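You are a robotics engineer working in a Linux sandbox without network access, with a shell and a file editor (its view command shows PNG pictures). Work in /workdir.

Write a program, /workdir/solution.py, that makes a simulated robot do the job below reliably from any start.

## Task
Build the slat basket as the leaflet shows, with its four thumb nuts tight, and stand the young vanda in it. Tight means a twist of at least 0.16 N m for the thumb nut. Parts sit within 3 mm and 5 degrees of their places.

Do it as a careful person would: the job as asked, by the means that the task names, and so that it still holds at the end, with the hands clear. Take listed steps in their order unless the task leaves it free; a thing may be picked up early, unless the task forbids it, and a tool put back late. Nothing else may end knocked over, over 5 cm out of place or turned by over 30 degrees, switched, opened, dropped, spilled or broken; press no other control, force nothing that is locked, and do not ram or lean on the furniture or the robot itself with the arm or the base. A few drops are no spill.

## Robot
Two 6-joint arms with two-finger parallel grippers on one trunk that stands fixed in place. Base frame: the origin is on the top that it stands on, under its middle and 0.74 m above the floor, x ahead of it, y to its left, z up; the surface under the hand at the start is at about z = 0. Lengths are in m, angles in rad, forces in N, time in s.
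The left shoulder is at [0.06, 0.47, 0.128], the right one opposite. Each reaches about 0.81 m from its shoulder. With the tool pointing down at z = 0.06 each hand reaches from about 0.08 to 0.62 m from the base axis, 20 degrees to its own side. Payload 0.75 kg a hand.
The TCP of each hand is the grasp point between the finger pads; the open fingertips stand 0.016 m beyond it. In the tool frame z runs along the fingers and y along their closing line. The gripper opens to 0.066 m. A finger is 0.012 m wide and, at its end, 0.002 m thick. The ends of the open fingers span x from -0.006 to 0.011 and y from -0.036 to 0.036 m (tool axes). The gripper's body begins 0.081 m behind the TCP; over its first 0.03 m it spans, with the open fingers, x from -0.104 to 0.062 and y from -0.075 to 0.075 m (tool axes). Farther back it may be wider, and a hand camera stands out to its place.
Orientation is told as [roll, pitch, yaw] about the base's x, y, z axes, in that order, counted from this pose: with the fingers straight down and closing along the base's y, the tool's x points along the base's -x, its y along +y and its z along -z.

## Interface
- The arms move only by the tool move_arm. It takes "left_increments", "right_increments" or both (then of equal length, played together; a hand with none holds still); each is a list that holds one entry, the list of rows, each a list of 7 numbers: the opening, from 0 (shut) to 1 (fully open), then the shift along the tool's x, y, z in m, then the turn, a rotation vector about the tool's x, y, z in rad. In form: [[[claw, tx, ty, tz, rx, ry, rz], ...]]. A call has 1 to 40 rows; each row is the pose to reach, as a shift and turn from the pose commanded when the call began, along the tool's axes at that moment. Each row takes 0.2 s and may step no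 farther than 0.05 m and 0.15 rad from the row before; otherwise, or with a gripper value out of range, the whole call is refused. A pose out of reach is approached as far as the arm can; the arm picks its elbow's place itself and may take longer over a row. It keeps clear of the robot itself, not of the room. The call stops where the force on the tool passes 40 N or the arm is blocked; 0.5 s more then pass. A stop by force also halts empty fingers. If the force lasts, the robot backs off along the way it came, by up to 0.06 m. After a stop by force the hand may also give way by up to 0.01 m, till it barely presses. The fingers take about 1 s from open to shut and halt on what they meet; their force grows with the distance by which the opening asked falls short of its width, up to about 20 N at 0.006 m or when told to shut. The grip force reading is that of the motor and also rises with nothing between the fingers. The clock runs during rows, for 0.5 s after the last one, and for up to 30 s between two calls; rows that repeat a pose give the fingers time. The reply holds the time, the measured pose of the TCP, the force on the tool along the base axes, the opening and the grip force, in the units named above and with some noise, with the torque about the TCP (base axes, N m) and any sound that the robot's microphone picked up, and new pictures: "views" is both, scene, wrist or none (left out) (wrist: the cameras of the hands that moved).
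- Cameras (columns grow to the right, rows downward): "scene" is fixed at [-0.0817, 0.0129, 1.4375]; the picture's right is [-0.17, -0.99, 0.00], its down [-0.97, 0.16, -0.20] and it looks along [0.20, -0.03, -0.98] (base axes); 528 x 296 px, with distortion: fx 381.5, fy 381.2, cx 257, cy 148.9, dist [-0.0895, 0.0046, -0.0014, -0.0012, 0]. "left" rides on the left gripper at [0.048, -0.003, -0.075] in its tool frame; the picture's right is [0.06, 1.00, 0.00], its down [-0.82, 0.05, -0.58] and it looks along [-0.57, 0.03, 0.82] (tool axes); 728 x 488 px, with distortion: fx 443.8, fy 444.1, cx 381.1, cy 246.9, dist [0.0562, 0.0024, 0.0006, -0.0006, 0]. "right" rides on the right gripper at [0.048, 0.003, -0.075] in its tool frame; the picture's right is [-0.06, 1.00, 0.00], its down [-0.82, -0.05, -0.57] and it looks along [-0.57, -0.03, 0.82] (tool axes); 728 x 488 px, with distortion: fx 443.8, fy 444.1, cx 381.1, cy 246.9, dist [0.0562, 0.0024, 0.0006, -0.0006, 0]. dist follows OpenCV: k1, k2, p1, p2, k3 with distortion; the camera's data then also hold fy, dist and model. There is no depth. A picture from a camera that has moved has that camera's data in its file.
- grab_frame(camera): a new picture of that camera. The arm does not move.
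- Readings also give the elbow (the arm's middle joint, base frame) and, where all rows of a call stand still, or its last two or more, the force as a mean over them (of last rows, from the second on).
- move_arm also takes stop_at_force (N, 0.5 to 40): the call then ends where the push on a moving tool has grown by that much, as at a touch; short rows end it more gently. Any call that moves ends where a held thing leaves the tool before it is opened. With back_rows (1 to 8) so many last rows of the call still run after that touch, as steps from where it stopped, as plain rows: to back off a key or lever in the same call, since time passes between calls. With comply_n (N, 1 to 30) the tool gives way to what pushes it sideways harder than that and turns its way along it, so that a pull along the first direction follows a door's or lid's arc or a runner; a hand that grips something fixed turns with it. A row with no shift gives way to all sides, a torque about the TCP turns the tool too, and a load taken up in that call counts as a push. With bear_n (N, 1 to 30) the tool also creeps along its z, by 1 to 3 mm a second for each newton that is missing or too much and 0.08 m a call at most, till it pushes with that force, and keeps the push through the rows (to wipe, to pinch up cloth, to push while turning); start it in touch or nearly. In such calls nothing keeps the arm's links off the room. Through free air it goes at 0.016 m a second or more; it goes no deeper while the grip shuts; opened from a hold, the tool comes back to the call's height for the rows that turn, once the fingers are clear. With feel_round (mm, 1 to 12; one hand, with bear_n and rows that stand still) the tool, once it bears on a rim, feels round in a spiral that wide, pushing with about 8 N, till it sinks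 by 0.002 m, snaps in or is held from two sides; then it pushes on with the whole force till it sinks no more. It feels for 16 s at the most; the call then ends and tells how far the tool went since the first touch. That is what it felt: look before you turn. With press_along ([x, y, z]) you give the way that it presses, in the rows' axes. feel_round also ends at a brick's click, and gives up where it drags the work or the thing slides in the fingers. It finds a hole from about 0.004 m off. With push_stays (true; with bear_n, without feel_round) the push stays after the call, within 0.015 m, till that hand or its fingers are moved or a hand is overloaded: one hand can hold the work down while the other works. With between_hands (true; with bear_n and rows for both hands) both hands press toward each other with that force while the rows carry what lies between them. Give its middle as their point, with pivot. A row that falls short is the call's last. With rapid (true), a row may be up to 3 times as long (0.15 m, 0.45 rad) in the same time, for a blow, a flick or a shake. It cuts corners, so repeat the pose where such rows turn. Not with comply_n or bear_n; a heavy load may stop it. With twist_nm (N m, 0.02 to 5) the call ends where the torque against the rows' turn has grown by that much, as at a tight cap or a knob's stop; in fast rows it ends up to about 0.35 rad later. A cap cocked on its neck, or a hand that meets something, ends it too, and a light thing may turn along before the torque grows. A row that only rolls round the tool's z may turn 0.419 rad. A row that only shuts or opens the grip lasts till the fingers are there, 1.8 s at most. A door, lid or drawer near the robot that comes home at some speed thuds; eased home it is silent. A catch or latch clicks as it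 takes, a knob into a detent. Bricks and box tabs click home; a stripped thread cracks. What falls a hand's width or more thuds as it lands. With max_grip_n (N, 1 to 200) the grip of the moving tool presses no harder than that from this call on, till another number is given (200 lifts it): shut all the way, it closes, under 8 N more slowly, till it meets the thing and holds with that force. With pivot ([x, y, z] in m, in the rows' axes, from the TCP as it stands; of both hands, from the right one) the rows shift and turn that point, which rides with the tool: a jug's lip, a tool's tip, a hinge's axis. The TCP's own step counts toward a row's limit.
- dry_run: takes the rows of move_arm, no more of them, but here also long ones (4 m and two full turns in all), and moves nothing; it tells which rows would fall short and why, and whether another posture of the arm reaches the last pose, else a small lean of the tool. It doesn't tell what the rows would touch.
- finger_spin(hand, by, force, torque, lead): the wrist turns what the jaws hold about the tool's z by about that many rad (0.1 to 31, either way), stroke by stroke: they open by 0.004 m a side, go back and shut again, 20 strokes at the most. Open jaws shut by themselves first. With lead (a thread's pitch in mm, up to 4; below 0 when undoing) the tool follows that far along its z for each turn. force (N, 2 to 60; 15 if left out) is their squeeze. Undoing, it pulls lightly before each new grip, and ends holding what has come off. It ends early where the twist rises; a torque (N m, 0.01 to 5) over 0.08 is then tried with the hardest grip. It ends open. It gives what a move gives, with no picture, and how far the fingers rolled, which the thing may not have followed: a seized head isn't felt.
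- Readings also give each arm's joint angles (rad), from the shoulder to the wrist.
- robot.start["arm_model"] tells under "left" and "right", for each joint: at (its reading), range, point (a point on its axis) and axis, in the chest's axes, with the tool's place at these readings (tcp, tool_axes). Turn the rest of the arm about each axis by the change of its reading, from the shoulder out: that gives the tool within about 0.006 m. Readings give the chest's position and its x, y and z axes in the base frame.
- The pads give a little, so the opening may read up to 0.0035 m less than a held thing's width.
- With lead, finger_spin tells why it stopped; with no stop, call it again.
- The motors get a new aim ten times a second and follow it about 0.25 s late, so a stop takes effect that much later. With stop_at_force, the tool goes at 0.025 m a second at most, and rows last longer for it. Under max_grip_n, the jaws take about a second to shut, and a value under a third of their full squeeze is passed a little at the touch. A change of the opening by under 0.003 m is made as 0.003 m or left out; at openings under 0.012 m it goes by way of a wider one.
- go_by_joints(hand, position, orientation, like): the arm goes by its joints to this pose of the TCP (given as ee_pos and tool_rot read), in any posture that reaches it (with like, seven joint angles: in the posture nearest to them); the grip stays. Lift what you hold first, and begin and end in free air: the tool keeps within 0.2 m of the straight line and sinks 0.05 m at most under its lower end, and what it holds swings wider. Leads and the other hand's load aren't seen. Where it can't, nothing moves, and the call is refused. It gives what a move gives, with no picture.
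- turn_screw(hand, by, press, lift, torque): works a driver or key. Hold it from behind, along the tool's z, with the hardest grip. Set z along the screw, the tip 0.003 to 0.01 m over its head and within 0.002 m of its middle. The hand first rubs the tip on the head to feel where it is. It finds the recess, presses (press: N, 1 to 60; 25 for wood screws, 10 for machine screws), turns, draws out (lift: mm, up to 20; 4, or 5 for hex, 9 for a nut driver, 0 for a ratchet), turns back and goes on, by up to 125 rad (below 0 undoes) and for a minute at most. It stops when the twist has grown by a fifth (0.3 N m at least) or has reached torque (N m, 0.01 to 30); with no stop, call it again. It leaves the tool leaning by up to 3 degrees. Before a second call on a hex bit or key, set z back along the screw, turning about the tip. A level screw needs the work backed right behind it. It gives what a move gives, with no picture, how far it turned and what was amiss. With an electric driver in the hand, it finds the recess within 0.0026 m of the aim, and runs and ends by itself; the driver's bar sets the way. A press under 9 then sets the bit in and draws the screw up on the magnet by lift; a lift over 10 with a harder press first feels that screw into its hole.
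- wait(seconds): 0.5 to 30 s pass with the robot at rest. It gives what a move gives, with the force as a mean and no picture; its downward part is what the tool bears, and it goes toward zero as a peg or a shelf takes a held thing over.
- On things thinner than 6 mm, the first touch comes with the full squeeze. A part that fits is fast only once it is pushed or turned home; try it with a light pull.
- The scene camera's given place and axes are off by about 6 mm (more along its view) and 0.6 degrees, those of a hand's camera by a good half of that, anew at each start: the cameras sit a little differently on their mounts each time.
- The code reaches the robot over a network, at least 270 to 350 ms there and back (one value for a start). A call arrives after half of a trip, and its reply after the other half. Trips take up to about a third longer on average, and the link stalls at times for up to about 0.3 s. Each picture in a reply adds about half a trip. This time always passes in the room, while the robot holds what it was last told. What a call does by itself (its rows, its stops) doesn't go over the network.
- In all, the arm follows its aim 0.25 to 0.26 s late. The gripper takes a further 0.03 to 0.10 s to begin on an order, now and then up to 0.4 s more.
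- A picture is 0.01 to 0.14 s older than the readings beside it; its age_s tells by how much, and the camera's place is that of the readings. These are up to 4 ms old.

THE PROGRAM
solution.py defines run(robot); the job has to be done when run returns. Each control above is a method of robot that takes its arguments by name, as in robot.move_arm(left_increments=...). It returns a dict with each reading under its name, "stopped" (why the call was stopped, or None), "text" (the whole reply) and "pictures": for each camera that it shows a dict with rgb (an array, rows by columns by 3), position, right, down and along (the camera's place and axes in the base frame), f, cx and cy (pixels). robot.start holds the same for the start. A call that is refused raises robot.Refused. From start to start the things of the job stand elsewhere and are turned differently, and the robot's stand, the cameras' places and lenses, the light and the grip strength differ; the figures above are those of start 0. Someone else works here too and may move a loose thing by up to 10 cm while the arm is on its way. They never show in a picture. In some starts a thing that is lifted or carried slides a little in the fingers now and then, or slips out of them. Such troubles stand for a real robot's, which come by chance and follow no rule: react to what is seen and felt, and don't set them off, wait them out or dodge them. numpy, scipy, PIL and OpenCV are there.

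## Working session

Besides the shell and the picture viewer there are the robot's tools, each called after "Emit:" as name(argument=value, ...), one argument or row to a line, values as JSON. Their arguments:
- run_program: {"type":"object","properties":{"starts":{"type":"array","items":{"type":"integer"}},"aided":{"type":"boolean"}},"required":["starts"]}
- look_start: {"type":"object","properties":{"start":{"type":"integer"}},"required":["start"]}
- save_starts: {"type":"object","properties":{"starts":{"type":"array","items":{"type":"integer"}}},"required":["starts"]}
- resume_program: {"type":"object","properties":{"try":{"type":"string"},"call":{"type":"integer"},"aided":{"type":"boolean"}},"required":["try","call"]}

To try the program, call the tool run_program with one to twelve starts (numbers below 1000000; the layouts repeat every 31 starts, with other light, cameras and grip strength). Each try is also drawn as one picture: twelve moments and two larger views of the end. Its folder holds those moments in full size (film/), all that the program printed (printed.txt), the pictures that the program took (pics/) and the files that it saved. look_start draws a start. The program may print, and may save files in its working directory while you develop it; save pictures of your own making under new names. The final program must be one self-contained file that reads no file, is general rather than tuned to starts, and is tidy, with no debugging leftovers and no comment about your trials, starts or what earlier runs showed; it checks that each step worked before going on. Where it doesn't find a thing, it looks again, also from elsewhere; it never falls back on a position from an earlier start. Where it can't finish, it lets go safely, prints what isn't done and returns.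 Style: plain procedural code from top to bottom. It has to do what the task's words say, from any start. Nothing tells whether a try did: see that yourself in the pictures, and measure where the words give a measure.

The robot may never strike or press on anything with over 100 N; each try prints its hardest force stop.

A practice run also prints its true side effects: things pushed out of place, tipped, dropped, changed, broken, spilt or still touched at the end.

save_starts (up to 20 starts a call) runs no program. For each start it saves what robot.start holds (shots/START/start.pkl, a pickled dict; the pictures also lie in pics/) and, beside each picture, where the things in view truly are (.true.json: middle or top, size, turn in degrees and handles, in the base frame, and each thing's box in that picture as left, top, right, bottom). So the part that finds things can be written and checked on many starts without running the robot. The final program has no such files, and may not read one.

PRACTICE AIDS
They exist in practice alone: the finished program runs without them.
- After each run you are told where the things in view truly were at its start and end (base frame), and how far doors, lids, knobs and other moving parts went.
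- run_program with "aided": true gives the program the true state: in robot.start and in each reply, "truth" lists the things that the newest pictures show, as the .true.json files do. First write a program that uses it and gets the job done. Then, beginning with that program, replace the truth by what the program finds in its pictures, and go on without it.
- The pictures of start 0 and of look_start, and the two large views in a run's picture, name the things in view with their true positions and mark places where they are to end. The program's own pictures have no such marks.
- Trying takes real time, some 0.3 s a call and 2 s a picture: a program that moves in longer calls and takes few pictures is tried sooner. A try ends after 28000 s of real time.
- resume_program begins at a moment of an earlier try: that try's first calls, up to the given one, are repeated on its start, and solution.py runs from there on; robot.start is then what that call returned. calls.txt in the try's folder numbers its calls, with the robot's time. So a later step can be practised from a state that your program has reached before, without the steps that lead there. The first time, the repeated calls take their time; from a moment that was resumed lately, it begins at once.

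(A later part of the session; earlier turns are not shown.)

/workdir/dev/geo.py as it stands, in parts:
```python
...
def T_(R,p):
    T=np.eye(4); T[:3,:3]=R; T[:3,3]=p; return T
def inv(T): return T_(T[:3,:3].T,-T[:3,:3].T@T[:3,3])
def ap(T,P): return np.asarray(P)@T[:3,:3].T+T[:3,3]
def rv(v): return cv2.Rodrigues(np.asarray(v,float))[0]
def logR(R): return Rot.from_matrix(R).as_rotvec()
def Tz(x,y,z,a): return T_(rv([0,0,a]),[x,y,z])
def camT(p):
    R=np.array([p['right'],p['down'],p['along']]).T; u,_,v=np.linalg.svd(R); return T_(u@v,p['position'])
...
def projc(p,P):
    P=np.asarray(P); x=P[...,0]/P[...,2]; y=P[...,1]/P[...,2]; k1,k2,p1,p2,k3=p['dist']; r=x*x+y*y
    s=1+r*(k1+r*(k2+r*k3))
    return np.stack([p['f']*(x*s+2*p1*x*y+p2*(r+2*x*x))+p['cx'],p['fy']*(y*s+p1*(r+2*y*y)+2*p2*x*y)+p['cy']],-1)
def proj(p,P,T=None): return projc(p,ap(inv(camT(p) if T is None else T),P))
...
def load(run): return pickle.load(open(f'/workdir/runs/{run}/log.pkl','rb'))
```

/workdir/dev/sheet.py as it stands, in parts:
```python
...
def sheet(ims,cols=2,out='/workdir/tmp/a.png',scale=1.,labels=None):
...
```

View /workdir/tmp/a.png

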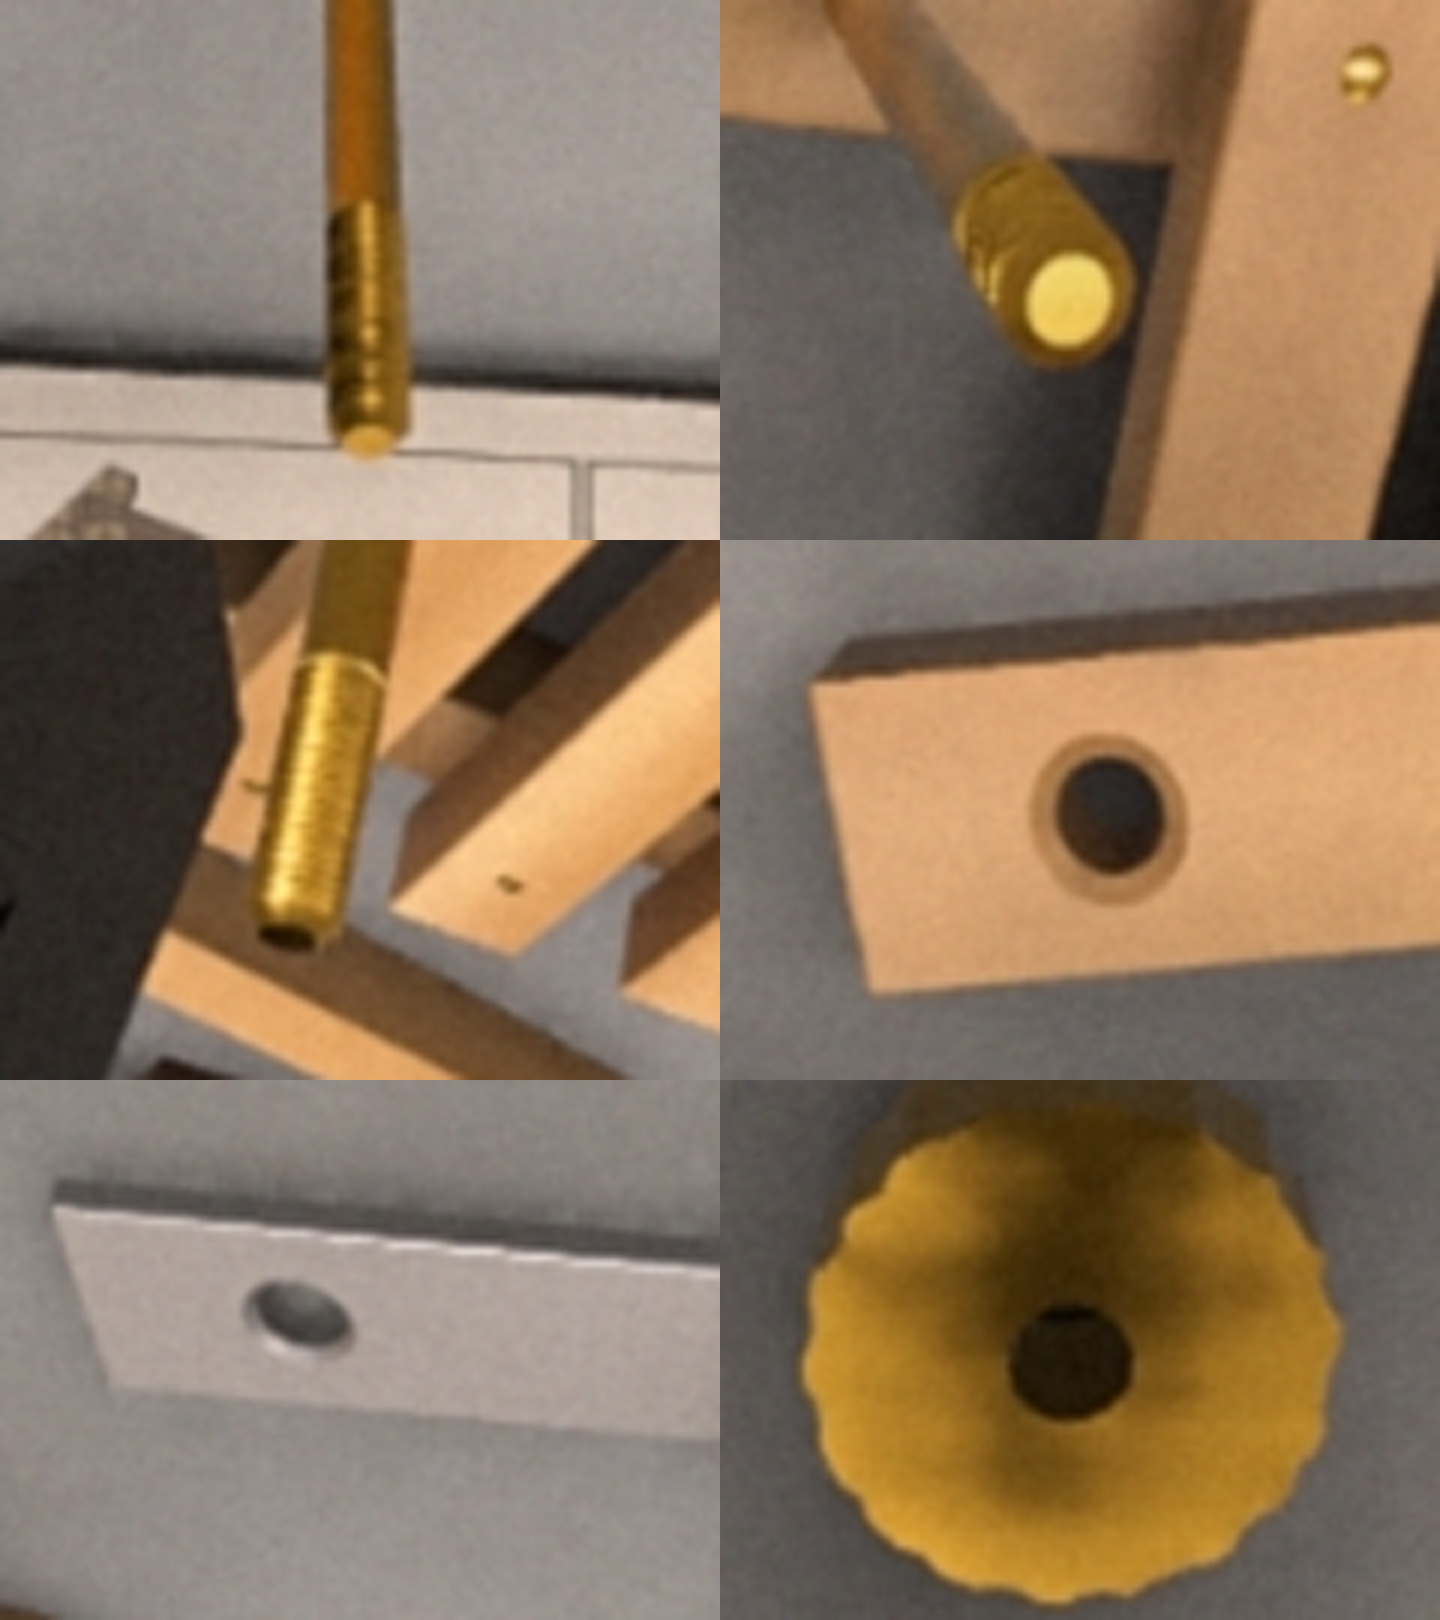

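```bash
cd /workdir; cat > dev/edge.py <<'E'
from geo import *
def samples(solids,eye,step=.003):
    """solids: ('box',c,h) ('rod',a,b,r) ('ring',c,r). returns X, tangent, outward, id"""
    X=[];D=[];O=[];I=[]
    for n,s in enumerate(solids):
        if s[0]=='box':
            c,h=np.array(s[1]),np.array(s[2])
            for a in range(3):
                b,d=(a+1)%3,(a+2)%3
                m=max(2,int(2*h[a]/step)); t=(np.arange(m)+.5)/m*2-1
                t=t*(h[a]-.0012)
                if h[a]<.002: continue
                for sb in(-1,1):
                    for sd in(-1,1):
                        fb=sb*(eye[b]-c[b])>h[b]; fd=sd*(eye[d]-c[d])>h[d]
                        if not(fb or fd): continue
                        P=np.tile(c,(m,1)).astype(float); P[:,a]+=t; P[:,b]+=sb*h[b]; P[:,d]+=sd*h[d]
                        o=np.zeros(3); o[b]=sb; o[d]=sd
                        X.append(P); D.append(np.tile(np.eye(3)[a],(m,1))); O.append(np.tile(o*(fb!=fd),(m,1))); I.append(np.tile([n,a,sb,sd],(m,1)))
        elif s[0]=='rod':
            a,b,r=np.array(s[1]),np.array(s[2]),s[3]; L=np.linalg.norm(b-a); u=(b-a)/L
            e=eye-a; e=e-u*(e@u); dist=np.linalg.norm(e)
            if dist<2*r: continue
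            e/=dist; f=np.cross(u,e); m=max(2,int(L/step)); t=(np.arange(m)+.5)/m*L
            for sg in(-1,1):
                o=e*r/dist+sg*f*np.sqrt(1-(r/dist)**2)
                X.append(a+t[:,None]*u+o*r); D.append(np.tile(u,(m,1))); O.append(np.tile(o,(m,1))); I.append(np.tile([n,3,sg,0],(m,1)))
        elif s[0]=='ring':
            c,r=np.array(s[1]),s[2]; m=s[3] if len(s)>3 else 12; t=np.arange(m)*2*np.pi/m
            o=np.c_[np.cos(t),np.sin(t),0*t]
            X.append(c+r*o); D.append(np.c_[-o[:,1],o[:,0],0*t]); O.append(o*0); I.append(np.c_[np.full(m,n),np.full(m,4),np.arange(m),np.zeros(m)])
    return np.vstack(X),np.vstack(D),np.vstack(O),np.vstack(I).astype(int)
def hidden(solids,eye,X,shrink=.0003):
    hid=np.zeros(len(X),bool); d=eye-X; d[np.abs(d)<1e-9]=1e-9
    for s in solids:
        if s[0]=='box':
            c,h=np.array(s[1]),np.array(s[2])-shrink
            t1=(c-h-X)/d; t2=(c+h-X)/d
            lo=np.minimum(t1,t2).max(1); hi=np.maximum(t1,t2).min(1)
            hid|=(lo<hi)&(hi>0)&(lo<1)
        elif s[0]=='rod':
            a,b,r=np.array(s[1]),np.array(s[2]),s[3]; u=b-a
            w=X-a; A=(d*d).sum(1); B=d@u; C=u@u; Dd=(d*w).sum(1); E=w@u
            den=A*C-B*B+1e-18; tt=np.clip((A*E-B*Dd)/den,0,1); ss=np.clip((B*tt-Dd)/A,0,1)
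            dist=np.linalg.norm(w+ss[:,None]*d-tt[:,None]*u,axis=1)
            own=np.linalg.norm(w-np.clip(E/C,0,1)[:,None]*u,axis=1)<r*1.05
            hid|=(dist<r+.0006)&~own&(ss>0)
    return hid
def prep(rgb):
    lab=cv2.cvtColor(rgb.astype(np.float32)/255,cv2.COLOR_RGB2Lab)
    return cv2.GaussianBlur(lab*np.float32([1,1.3,1.3]),(0,0),.7)
def profile(img,uv,tn,R):
    nm=np.c_[-tn[:,1],tn[:,0]]; s=np.arange(-R-2,R+3)
    P=0
    for k in(-1.5,0,1.5):
        m=(uv[:,None]+s[None,:,None]*nm[:,None]+k*tn[:,None]).astype(np.float32)
        P=P+cv2.remap(img,m[...,0],m[...,1],cv2.INTER_LINEAR,borderMode=cv2.BORDER_REPLICATE)/3
    g=np.linalg.norm(P[:,2:]-P[:,:-2],axis=2)/2
    return nm,g
def peaks(g,R,K=4,thr=.8):
    a,b,c=g[:,:-2],g[:,1:-1],g[:,2:]
    ok=(b>=a)&(b>c)&(b>thr)
    off=np.arange(-R,R+1)+np.clip(.5*(a-c)/(a-2*b+c-1e-9),-.5,.5)
    st=np.where(ok,b,0); idx=np.argsort(-st,1)[:,:K]
    return np.take_along_axis(off,idx,1),np.take_along_axis(st,idx,1)
def observe(p,img,mask,solids,Tco,R,step=.003):
    eye=inv(Tco)[:3,3]; X,D,O,I=samples(solids,eye,step)
    Xc=ap(Tco,X); ok=(Xc[:,2]>.02)&(np.abs(Xc[:,:2]).max(1)<Xc[:,2])&~hidden(solids,eye,X)
    X,D,O,I=X[ok],D[ok],O[ok],I[ok]
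    if len(X)==0: return None
    uv=projc(p,ap(Tco,X)); tn=projc(p,ap(Tco,X+D*1e-4))-uv; ln=np.linalg.norm(tn,axis=1); tn/=ln[:,None]+1e-12
    h,w=mask.shape; ok=(uv[:,0]>3)&(uv[:,0]<w-4)&(uv[:,1]>3)&(uv[:,1]<h-4)&(ln>.03)
    ok[ok]=~mask[uv[ok,1].astype(int),uv[ok,0].astype(int)]
    X,D,O,I,uv,tn=X[ok],D[ok],O[ok],I[ok],uv[ok],tn[ok]
    if len(X)==0: return None
    nm,g=profile(img,uv,tn,R); off,st=peaks(g,R)
    return dict(X=X,I=I,O=O,uv=uv,nm=nm,off=off,st=st)
def darkmask(rgb):
    f=cv2.blur(rgb,(5,5)).astype(int); m=((f.max(2)<80)&(f.max(2)-f.min(2)<16)).astype(np.uint8)
    m=cv2.morphologyEx(m,cv2.MORPH_OPEN,np.ones((3,3)))
    n,l,s,_=cv2.connectedComponentsWithStats(m); m=np.isin(l,[i for i in range(1,n) if s[i,4]>15000]).astype(np.uint8)
    return cv2.dilate(m,np.ones((13,13)))>0
def base_solids(s=.06,pitch=.029,top=.113,r=.0025,L=.075,w=.008,h=.007):
    S=[('box',(0,y*s,h),(L,w,h)) for y in(-1,1)]+[('box',(x*pitch,0,3*h),(w,L,h)) for x in(-1,0,1)]
    for x in(-1,1):
        for y in(-1,1): S+=[('rod',(x*s,y*s,2*h+.002),(x*s,y*s,top-.002),r),('ring',(x*s,y*s,top),.0015,8)]
    return S
def slat_solids(s=.06,L=.075,w=.008,h=.007,r=.0042):
    return [('box',(0,0,0),(L,w,h))]+[('ring',(x*s,0,h),r) for x in(-1,1)]
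E
cat > tmp/ba.py <<'E'
import sys; sys.path.insert(0,'dev')
from edge import *; from sheet import sheet
from scipy.optimize import least_squares
L=load('005_start0'); tr=L[0][1]['truth']
objs=[['slat',np.r_[t['centre'][:2],np.radians(t['yaw'])]] for t in tr if 'slat' in t['name']]
objs.append(['base',np.array([.346,.02,-.03])])
pics=[(k,c,p) for k,(tag,r) in enumerate(L) for c,p in r['pictures'].items() if c!='scene']
def OT(o): return Tz(o[1][0],o[1][1],.007*(o[0]=='slat'),o[1][2])
def SO(o): return slat_solids() if o[0]=='slat' else base_solids()
def fit(p,T,img,mask,R,sig):
    obs=[]
    for o in objs:
        ob=observe(p,img,mask,SO(o),inv(T)@OT(o),R)
        if ob: ob['X']=ap(OT(o),ob['X']); obs.append(ob)
    if not obs: return T,0,None
    ob={k:np.concatenate([o[k] for o in obs]) for k in obs[0]}
    tgt=(ob['uv']*ob['nm']).sum(1)[:,None]+ob['off']; T0=camT(p)
    for s in sig:
        f=lambda T:(projc(p,ap(inv(T),ob['X']))*ob['nm']).sum(1)
        r0=f(T); d=tgt-r0[:,None]
        w=np.exp(-.5*(d/s)**2)*np.minimum(ob['st'],8)/8; w/=w.sum(1,keepdims=True)+.1
        W=w.sum(1); e=(w*d).sum(1)/(W+1e-9)
        J=np.array([(f(T@T_(rv(v[3:]),v[:3]))-r0)/1e-5 for v in np.eye(6)*1e-5]).T
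        D=inv(T0)@T; x=np.r_[D[:3,3],logR(D[:3,:3])]; P=np.diag(1/np.array([.01]*3+[.05]*3)**2)*25
        dx=np.linalg.solve(J.T@(J*W[:,None])/s**2+P,J.T@(W*e)/s**2-P@x)
        T=T@T_(rv(dx[3:]),dx[:3])
    return T,(W>.3).mean(),ob
def coarse(p,mask):
    f=cv2.blur(p['rgb'],(3,3)).astype(np.float32); wood=((f[...,0]-f[...,2])/(f[...,0]+10)>.25).astype(np.float32)-.5; wood[mask]=0
    best=None; T0=camT(p)
    for a in np.arange(-.06,.061,.015):
        T=T0@T_(rv([0,0,a]),[0,0,0]); m=np.zeros(wood.shape,np.uint8)
        for o in objs:
            for s in SO(o):
                if s[0]!='box': continue
                C=ap(inv(T)@OT(o),np.array(s[1])+np.array(s[2])*np.array([[i,j,k] for i in(-1,1) for j in(-1,1) for k in(-1,1)]))
                if C[:,2].min()<.03 or np.abs(C[:,:2]/C[:,2:]).max()>2: continue
                cv2.fillConvexPoly(m,cv2.convexHull(np.int32(projc(p,C))),1)
        r=cv2.matchTemplate(np.pad(wood,30),m.astype(np.float32),cv2.TM_CCORR); _,v,_,loc=cv2.minMaxLoc(r)
        if best is None or v>best[0]: best=(v,T@T_(rv([(loc[1]-30)/470,-(loc[0]-30)/470,0]),[0,0,0]))
    return best[1]
Ts={};ims=[];lab=[]
for k,c,p in pics:
    img=prep(p['rgb']); mask=darkmask(p['rgb']); T=coarse(p,mask)
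    T,q,ob=fit(p,T,img,mask,12,[6,5,4,3,3,2,2]); T,q,ob=fit(p,T,img,mask,5,[2,2,1.5,1.5,1.2,1,1]); T,q,ob=fit(p,T,img,mask,3,[1,1])
    if ob is None: continue
    D=T@inv(camT(p)); print(k,c,len(ob['X']),round(q,2),np.round((T[:3,3]-p['position'])*1000,1),np.round(np.degrees(logR(D[:3,:3])),2))
    Ts[k,c]=T; im=p['rgb'].copy()
    for u in proj(p,ob['X'],T): cv2.circle(im,(int(u[0]*16),int(u[1]*16)),12,(0,255,255),-1,shift=4)
    ims.append(im);lab.append(k)
pickle.dump(Ts,open('tmp/Ts.pkl','wb'))
sheet([ims[i] for i in(0,2,3,8,9,10)],labels=[lab[i] for i in(0,2,3,8,9,10)])
E
time python3 tmp/ba.py
```

```text
0 right 1168 0.7 [-5.2  2.6  4.2] [-0.35  1.74  2.63]
0 left 1103 0.74 [ 1.  -4.9  7.6] [0.58 1.61 0.81]
2 left 1192 0.66 [-9.8 -8.4 -2.6] [ 1.67 -0.71  0.86]
3 left 1118 0.82 [-5. -9. -2.] [1.12 0.35 0.72]
4 left 696 0.83 [-1.1 -9.  -1. ] [0.48 1.14 0.5 ]
5 left 629 0.87 [-2.4 -9.5 -1.4] [0.6  0.78 0.55]
6 left 673 0.86 [ -2.6 -10.1  -1.2] [0.75 0.75 0.61]
7 left 623 0.88 [ -2.2 -12.9   3.1] [1.89 1.1  0.75]
8 left 1859 0.69 [-2.1  4.2 -3.6] [0.29 1.08 0.9 ]
9 left 1600 0.65 [-3.6  2.7  2.2] [1.18 1.08 0.84]
10 left 1357 0.84 [ -1.6 -12.1   3.2] [1.37 1.59 0.68]
11 left 1037 0.79 [ 3.4 -1.7  8.9] [0.93 2.54 0.56]
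12 left 349 0.69 [-5.5 -3.2 -3.4] [ 0.78 -0.62  2.19]
13 left 204 0.67 [-2.9 -0.8 -5. ] [ 0.53 -0.77  1.8 ]
14 left 595 0.9 [ 0.2 -1.1  4.7] [-0.75  1.12  2.82]
15 left 403 0.99 [ 1.7 -3.5 -0. ] [0.64 0.69 2.39]
16 left 680 0.89 [-0.7 -1.3  5.3] [-0.43  1.21  2.84]
17 left 452 0.96 [ 2.4 -1.  -0.1] [-0.17  0.79  2.31]
18 left 235 0.98 [ 4.1  0.5 -1.6] [0.22 0.18 2.51]
19 left 188 0.96 [1.1 2.  1.1] [-0.37 -1.09  1.76]
20 left 921 0.91 [ 0.8 -4.3 -1.7] [0.85 0.27 2.51]
21 left 1182 0.73 [-8.9 -3.6 -0.7] [ 0.69 -0.28  2.3 ]
22 right 1692 0.79 [-3.3  2.6 -7.4] [-1.    1.23  2.95]
23 right 1492 0.89 [-9.4 -3.5 -0.7] [ 1.64 -0.28 -0.52]
24 left 1427 0.76 [-1.3 -0.9 -1.8] [0.92 0.07 2.33]
25 right 1245 0.85 [-2.5 -7.9  0.2] [1.23 1.64 2.77]
26 right 331 0.94 [-2.8 -3.7 -0.8] [2.17 0.41 2.55]
29 right 175 0.95 [-3.2 -5.9  1.6] [2.47 1.19 2.68]
30 right 428 0.89 [-0.8 -1.9 -2.8] [2.21 1.1  2.28]
31 right 273 0.98 [-0.1  4.1 -2.4] [2.19 1.76 1.99]
real	0m6.022s
user	0m5.953s
sys	0m0.256s
```

View /workdir/tmp/a.png

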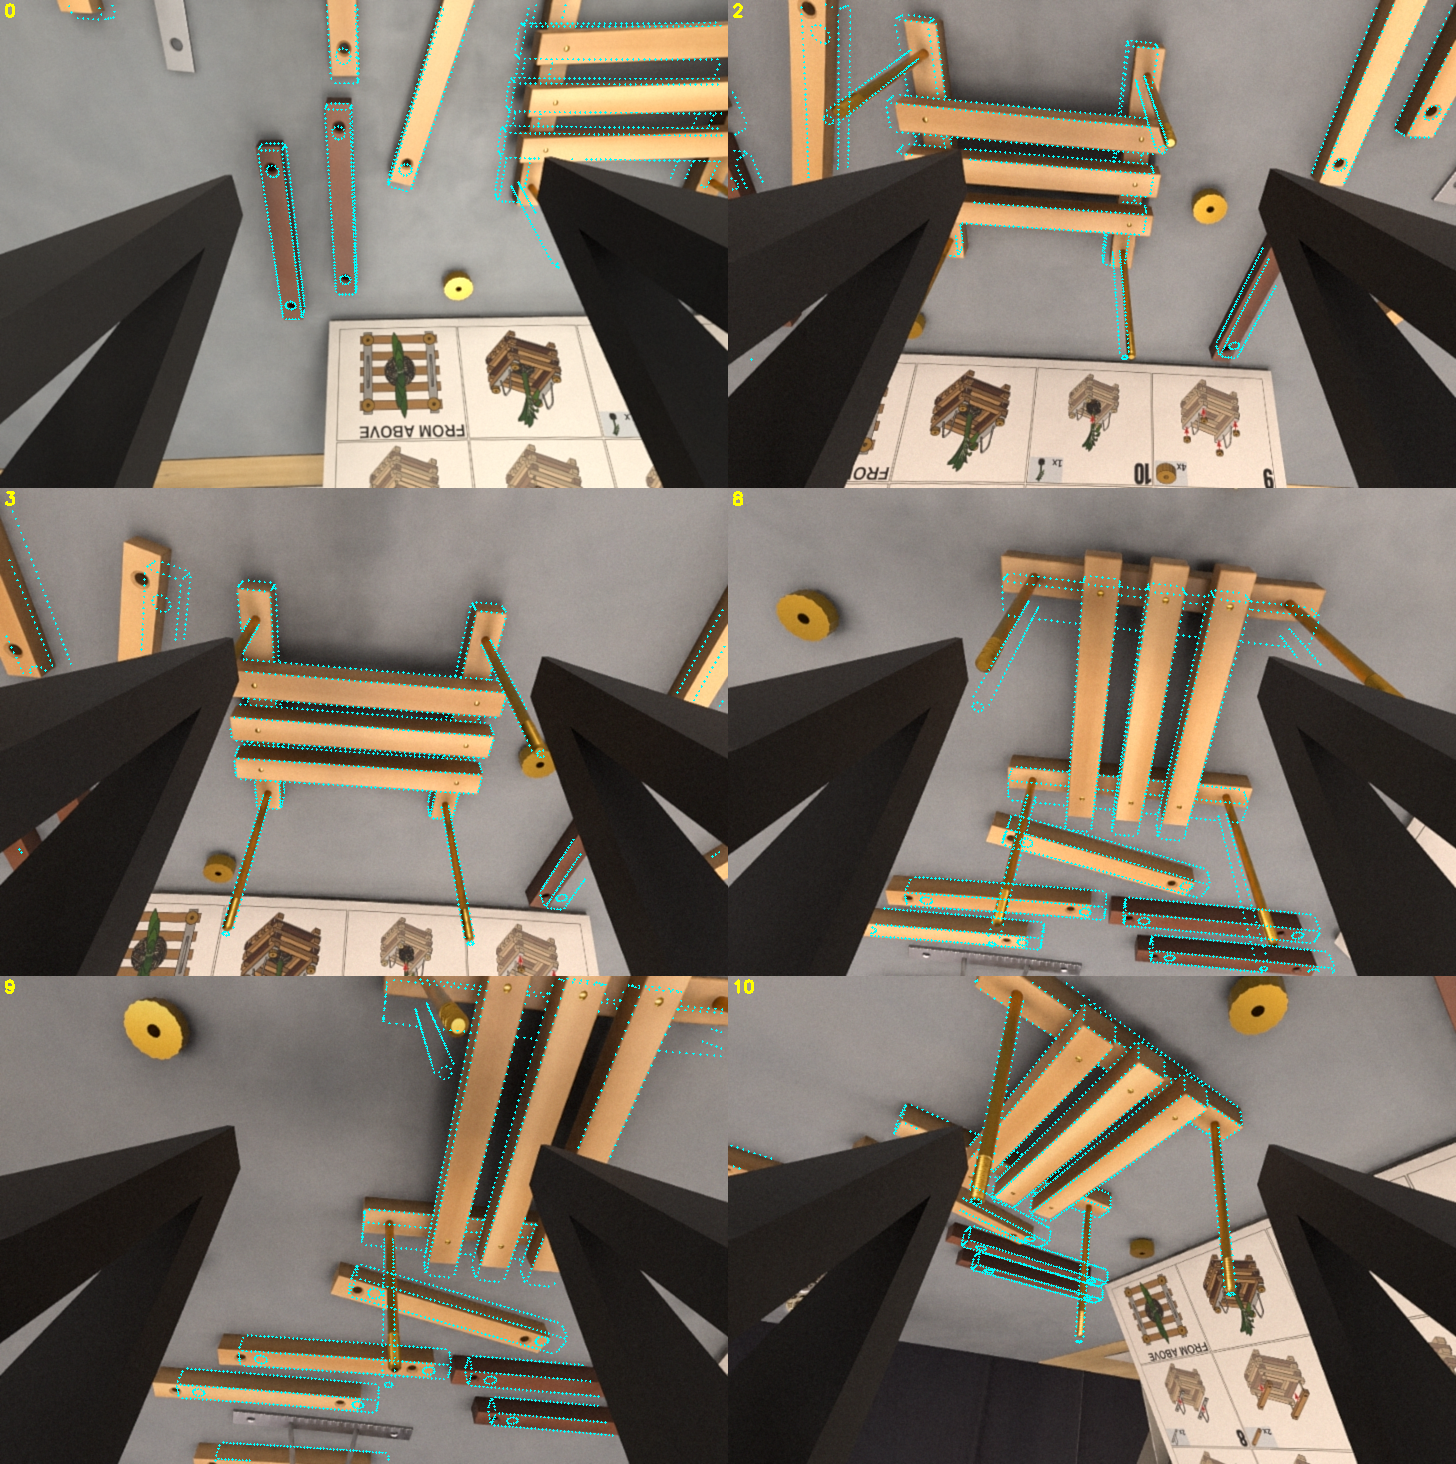

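```bash
cd /workdir; sed -i 's/np.array(\[.346,.02,-.03\])/np.array([.3505,.0265,0.0])/' tmp/ba.py; cat >> tmp/ba.py <<'E'
# joint BA
from scipy.sparse import lil_matrix
keys=list(Ts); P={(k,c):p for k,c,p in pics}
IM={k:(prep(P[k]['rgb']),darkmask(P[k]['rgb'])) for k in keys}
bp=dict(s=.06,pitch=.029,top=.113,r=.0025,L=.075,w=.008,h=.007); sp=dict(s=.06,r=.0042,w=.008,h=.007)
def SO(o,bp_=None,sp_=None): return slat_solids(**(sp_ or sp)) if o[0]=='slat' else base_solids(**(bp_ or bp))
o0=[o[1].copy() for o in objs]
for it,(R,s) in enumerate([(10,4),(8,3),(6,2),(5,1.5),(4,1.2),(3,1),(3,.8),(3,.7),(3,.7)]):
    nc=len(keys)*6; no=len(objs)*3; N=nc+no+len(bp)+len(sp); H=np.zeros((N,N)); g=np.zeros(N); tot=[]
    for i,k in enumerate(keys):
        p=P[k]; T=Ts[k]
        for j,o in enumerate(objs):
            Tco=inv(T)@OT(o); ob=observe(p,*IM[k],SO(o),Tco,R)
            if not ob: continue
            X=ob['X']; f=lambda T,To,X:(projc(p,ap(inv(T)@To,X))*ob['nm']).sum(1)
            r0=f(T,OT(o),X); d=ob['off']
            w=np.exp(-.5*(d/s)**2)*np.minimum(ob['st'],8)/8; w/=w.sum(1,keepdims=True)+.1
            W=w.sum(1); e=(w*d).sum(1)/(W+1e-9)
            J=[(f(T@T_(rv(v[3:]),v[:3]),OT(o),X)-r0)/1e-5 for v in np.eye(6)*1e-5]+[(f(T,OT([o[0],o[1]+v]),X)-r0)/1e-5 for v in np.eye(3)*1e-5]
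            idx=list(range(i*6,i*6+6))+list(range(nc+j*3,nc+j*3+3))
            eye=inv(Tco)[:3,3]; Xa=samples(SO(o),eye)[0]
            from scipy.spatial import cKDTree
            sel=cKDTree(Xa).query(X)[1]
            par=sp if o[0]=='slat' else bp
            for m,nme in enumerate(par):
                q=dict(par); q[nme]+=1e-7; Xb=samples(SO(o,q,q),eye)[0]
                if len(Xb)!=len(Xa): q[nme]-=2e-7; Xb=samples(SO(o,q,q),eye)[0]; Xb=2*Xa-Xb
                J.append((f(T,OT(o),Xb[sel])-r0)/1e-7); idx.append(nc+no+m+(len(bp) if o[0]=='slat' else 0))
            J=np.array(J).T; H[np.ix_(idx,idx)]+=J.T@(J*W[:,None]); g[idx]+=J.T@(W*e); tot+=list(e[W>.5])
        D=inv(camT(p))@T; x=np.r_[D[:3,3],logR(D[:3,:3])]; pr=1/np.array([.01]*3+[.05]*3)**2*10
        H[range(i*6,i*6+6),range(i*6,i*6+6)]+=pr; g[i*6:i*6+6]-=pr*x
    for j,o in enumerate(objs):
        pr=10/np.array([.0003,.0003,.005])**2*(1 if o[0]=='slat' else 1e-4); ii=range(nc+j*3,nc+j*3+3); H[ii,ii]+=pr; g[ii]-=pr*(o[1]-o0[j])
    ii=range(nc+no,N); H[ii,ii]+=1e6 if it>2 else 1e14
    dx=np.linalg.solve(H,g)*1.3
    for i,k in enumerate(keys): Ts[k]=Ts[k]@T_(rv(dx[i*6+3:i*6+6]),dx[i*6:i*6+3])
    for j,o in enumerate(objs): o[1]=o[1]+dx[nc+j*3:nc+j*3+3]
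    for m,n in enumerate(bp): bp[n]+=dx[nc+no+m]
    for m,n in enumerate(sp): sp[n]+=dx[nc+no+len(bp)+m]
    print(it,len(tot),np.std(tot).round(3),objs[-1][1].round(4),{k:round(v*1000,2) for k,v in bp.items()},{k:round(v*1000,2) for k,v in sp.items()})
ims=[];lab=[]
for k in keys:
    p=P[k];T=Ts[k];D=T@inv(camT(p)); print(k,np.round((T[:3,3]-p['position'])*1000,1),np.round(np.degrees(logR(D[:3,:3])),2))
    im=p['rgb'].copy()
    for o in objs:
        ob=observe(p,*IM[k],SO(o),inv(T)@OT(o),2)
        if ob:
            for u in ob['uv']: cv2.circle(im,(int(u[0]*16),int(u[1]*16)),8,(0,255,255),-1,shift=4)
    ims.append(im);lab.append(k)
pickle.dump((Ts,objs),open('tmp/Ts.pkl','wb'))
sheet([ims[i] for i in(0,2,3,8,9,10)],labels=[lab[i] for i in(0,2,3,8,9,10)])
E
time python3 tmp/ba.py | tail -42
```

```text
29 right 175 0.95 [-3.2 -5.9  1.6] [2.47 1.19 2.68]
30 right 428 0.89 [-0.8 -1.9 -2.8] [2.21 1.1  2.28]
31 right 273 0.98 [-0.1  4.1 -2.4] [2.19 1.76 1.99]
0 25004 1.354 [0.3525 0.0283 0.0013] {'s': np.float64(60.0), 'pitch': np.float64(29.0), 'top': np.float64(113.0), 'r': np.float64(2.5), 'L': np.float64(75.0), 'w': np.float64(8.0), 'h': np.float64(7.0)} {'s': np.float64(60.0), 'r': np.float64(4.2), 'w': np.float64(8.0), 'h': np.float64(7.0)}
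1 24824 0.901 [0.3532 0.0288 0.0014] {'s': np.float64(60.0), 'pitch': np.float64(29.0), 'top': np.float64(113.0), 'r': np.float64(2.5), 'L': np.float64(75.0), 'w': np.float64(8.0), 'h': np.float64(7.0)} {'s': np.float64(60.0), 'r': np.float64(4.2), 'w': np.float64(8.0), 'h': np.float64(7.0)}
2 24737 0.756 [0.3533 0.0289 0.001 ] {'s': np.float64(60.0), 'pitch': np.float64(29.0), 'top': np.float64(113.0), 'r': np.float64(2.5), 'L': np.float64(75.0), 'w': np.float64(8.0), 'h': np.float64(7.0)} {'s': np.float64(60.0), 'r': np.float64(4.2), 'w': np.float64(8.0), 'h': np.float64(7.0)}
3 24538 0.714 [0.3533 0.0292 0.0006] {'s': np.float64(60.05), 'pitch': np.float64(29.03), 'top': np.float64(111.04), 'r': np.float64(2.14), 'L': np.float64(74.74), 'w': np.float64(7.79), 'h': np.float64(6.61)} {'s': np.float64(60.01), 'r': np.float64(3.24), 'w': np.float64(7.96), 'h': np.float64(6.63)}
4 24541 0.492 [0.3534 0.0291 0.0006] {'s': np.float64(60.05), 'pitch': np.float64(29.04), 'top': np.float64(110.69), 'r': np.float64(2.22), 'L': np.float64(74.82), 'w': np.float64(7.84), 'h': np.float64(6.68)} {'s': np.float64(59.96), 'r': np.float64(2.93), 'w': np.float64(7.97), 'h': np.float64(6.66)}
5 24295 0.427 [0.3534 0.029  0.0007] {'s': np.float64(60.05), 'pitch': np.float64(29.04), 'top': np.float64(110.44), 'r': np.float64(2.21), 'L': np.float64(74.8), 'w': np.float64(7.83), 'h': np.float64(6.67)} {'s': np.float64(59.95), 'r': np.float64(2.81), 'w': np.float64(7.97), 'h': np.float64(6.64)}
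6 23970 0.375 [0.3534 0.029  0.0007] {'s': np.float64(60.05), 'pitch': np.float64(29.04), 'top': np.float64(110.46), 'r': np.float64(2.22), 'L': np.float64(74.81), 'w': np.float64(7.84), 'h': np.float64(6.67)} {'s': np.float64(59.96), 'r': np.float64(2.79), 'w': np.float64(7.98), 'h': np.float64(6.64)}
7 23742 0.348 [0.3534 0.029  0.0006] {'s': np.float64(60.05), 'pitch': np.float64(29.04), 'top': np.float64(110.45), 'r': np.float64(2.22), 'L': np.float64(74.81), 'w': np.float64(7.84), 'h': np.float64(6.67)} {'s': np.float64(59.95), 'r': np.float64(2.78), 'w': np.float64(7.98), 'h': np.float64(6.64)}
8 23715 0.344 [0.3534 0.029  0.0006] {'s': np.float64(60.05), 'pitch': np.float64(29.04), 'top': np.float64(110.44), 'r': np.float64(2.22), 'L': np.float64(74.81), 'w': np.float64(7.84), 'h': np.float64(6.67)} {'s': np.float64(59.95), 'r': np.float64(2.78), 'w': np.float64(7.98), 'h': np.float64(6.64)}
(0, 'right') [ 0.4 -6.7  0.2] [1.46 1.74 2.3 ]
(0, 'left') [ 1.9 -3.5 -2.1] [0.72 0.44 2.35]
(2, 'left') [ 1.9 -3.2 -2.9] [0.84 0.38 2.33]
(3, 'left') [ 2.2 -3.4 -2.9] [0.85 0.34 2.4 ]
(4, 'left') [ 2.4 -3.2 -2.8] [0.75 0.39 2.41]
(5, 'left') [ 2.5 -3.2 -2.8] [0.75 0.45 2.39]
(6, 'left') [ 2.4 -3.2 -2.9] [0.75 0.41 2.38]
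(7, 'left') [ 2.4 -3.2 -2.8] [0.75 0.4  2.39]
(8, 'left') [-1.8 -0.5 -2.4] [0.75 0.1  2.36]
(9, 'left') [-1.5 -0.4 -2.7] [0.79 0.07 2.36]
(10, 'left') [-0.1 -3.1 -1.8] [0.16 1.27 2.2 ]
(11, 'left') [-0.6 -2.3 -2.1] [0.62 0.3  2.43]
(12, 'left') [ 2.2 -3.1 -2.3] [0.64 0.57 2.43]
(13, 'left') [ 2.6 -3.5 -2.1] [0.76 0.58 2.57]
(14, 'left') [ 2.5 -3.6 -2.1] [0.63 0.44 2.44]
(15, 'left') [ 2.6 -3.1 -1.7] [0.62 0.39 2.45]
(16, 'left') [ 2.3 -3.2 -2.3] [0.7  0.39 2.4 ]
(17, 'left') [ 2.3 -3.5 -1.1] [0.47 0.59 2.43]
(18, 'left') [ 3.9  0.7 -1.2] [0.04 0.29 2.31]
(19, 'left') [ 5.7  1.3 -1.9] [ 0.29 -0.72  2.57]
(20, 'left') [ 1.8 -4.1 -1.9] [0.82 0.32 2.48]
(21, 'left') [ 1.8 -2.7 -2.7] [0.8  0.26 2.36]
(22, 'right') [ 1.6 -8.   0.5] [0.84 2.06 2.78]
(23, 'right') [5.6 0.1 0. ] [1.37 0.14 1.18]
(24, 'left') [-2.2 -0.9 -2.4] [ 0.86 -0.04  2.41]
(25, 'right') [ 0.1 -6.8  0.2] [1.09 1.92 2.67]
(26, 'right') [-1.1 -4.  -0.8] [2.18 0.61 2.68]
(29, 'right') [ -4.8 -13.1   2.1] [3.61 0.9  2.65]
(30, 'right') [-1.2 -0.  -1.7] [1.9  0.99 2.36]
(31, 'right') [-0.7  2.7 -1.4] [2.44 1.51 1.84]
real	0m17.041s
user	0m17.085s
sys	0m0.287s
```

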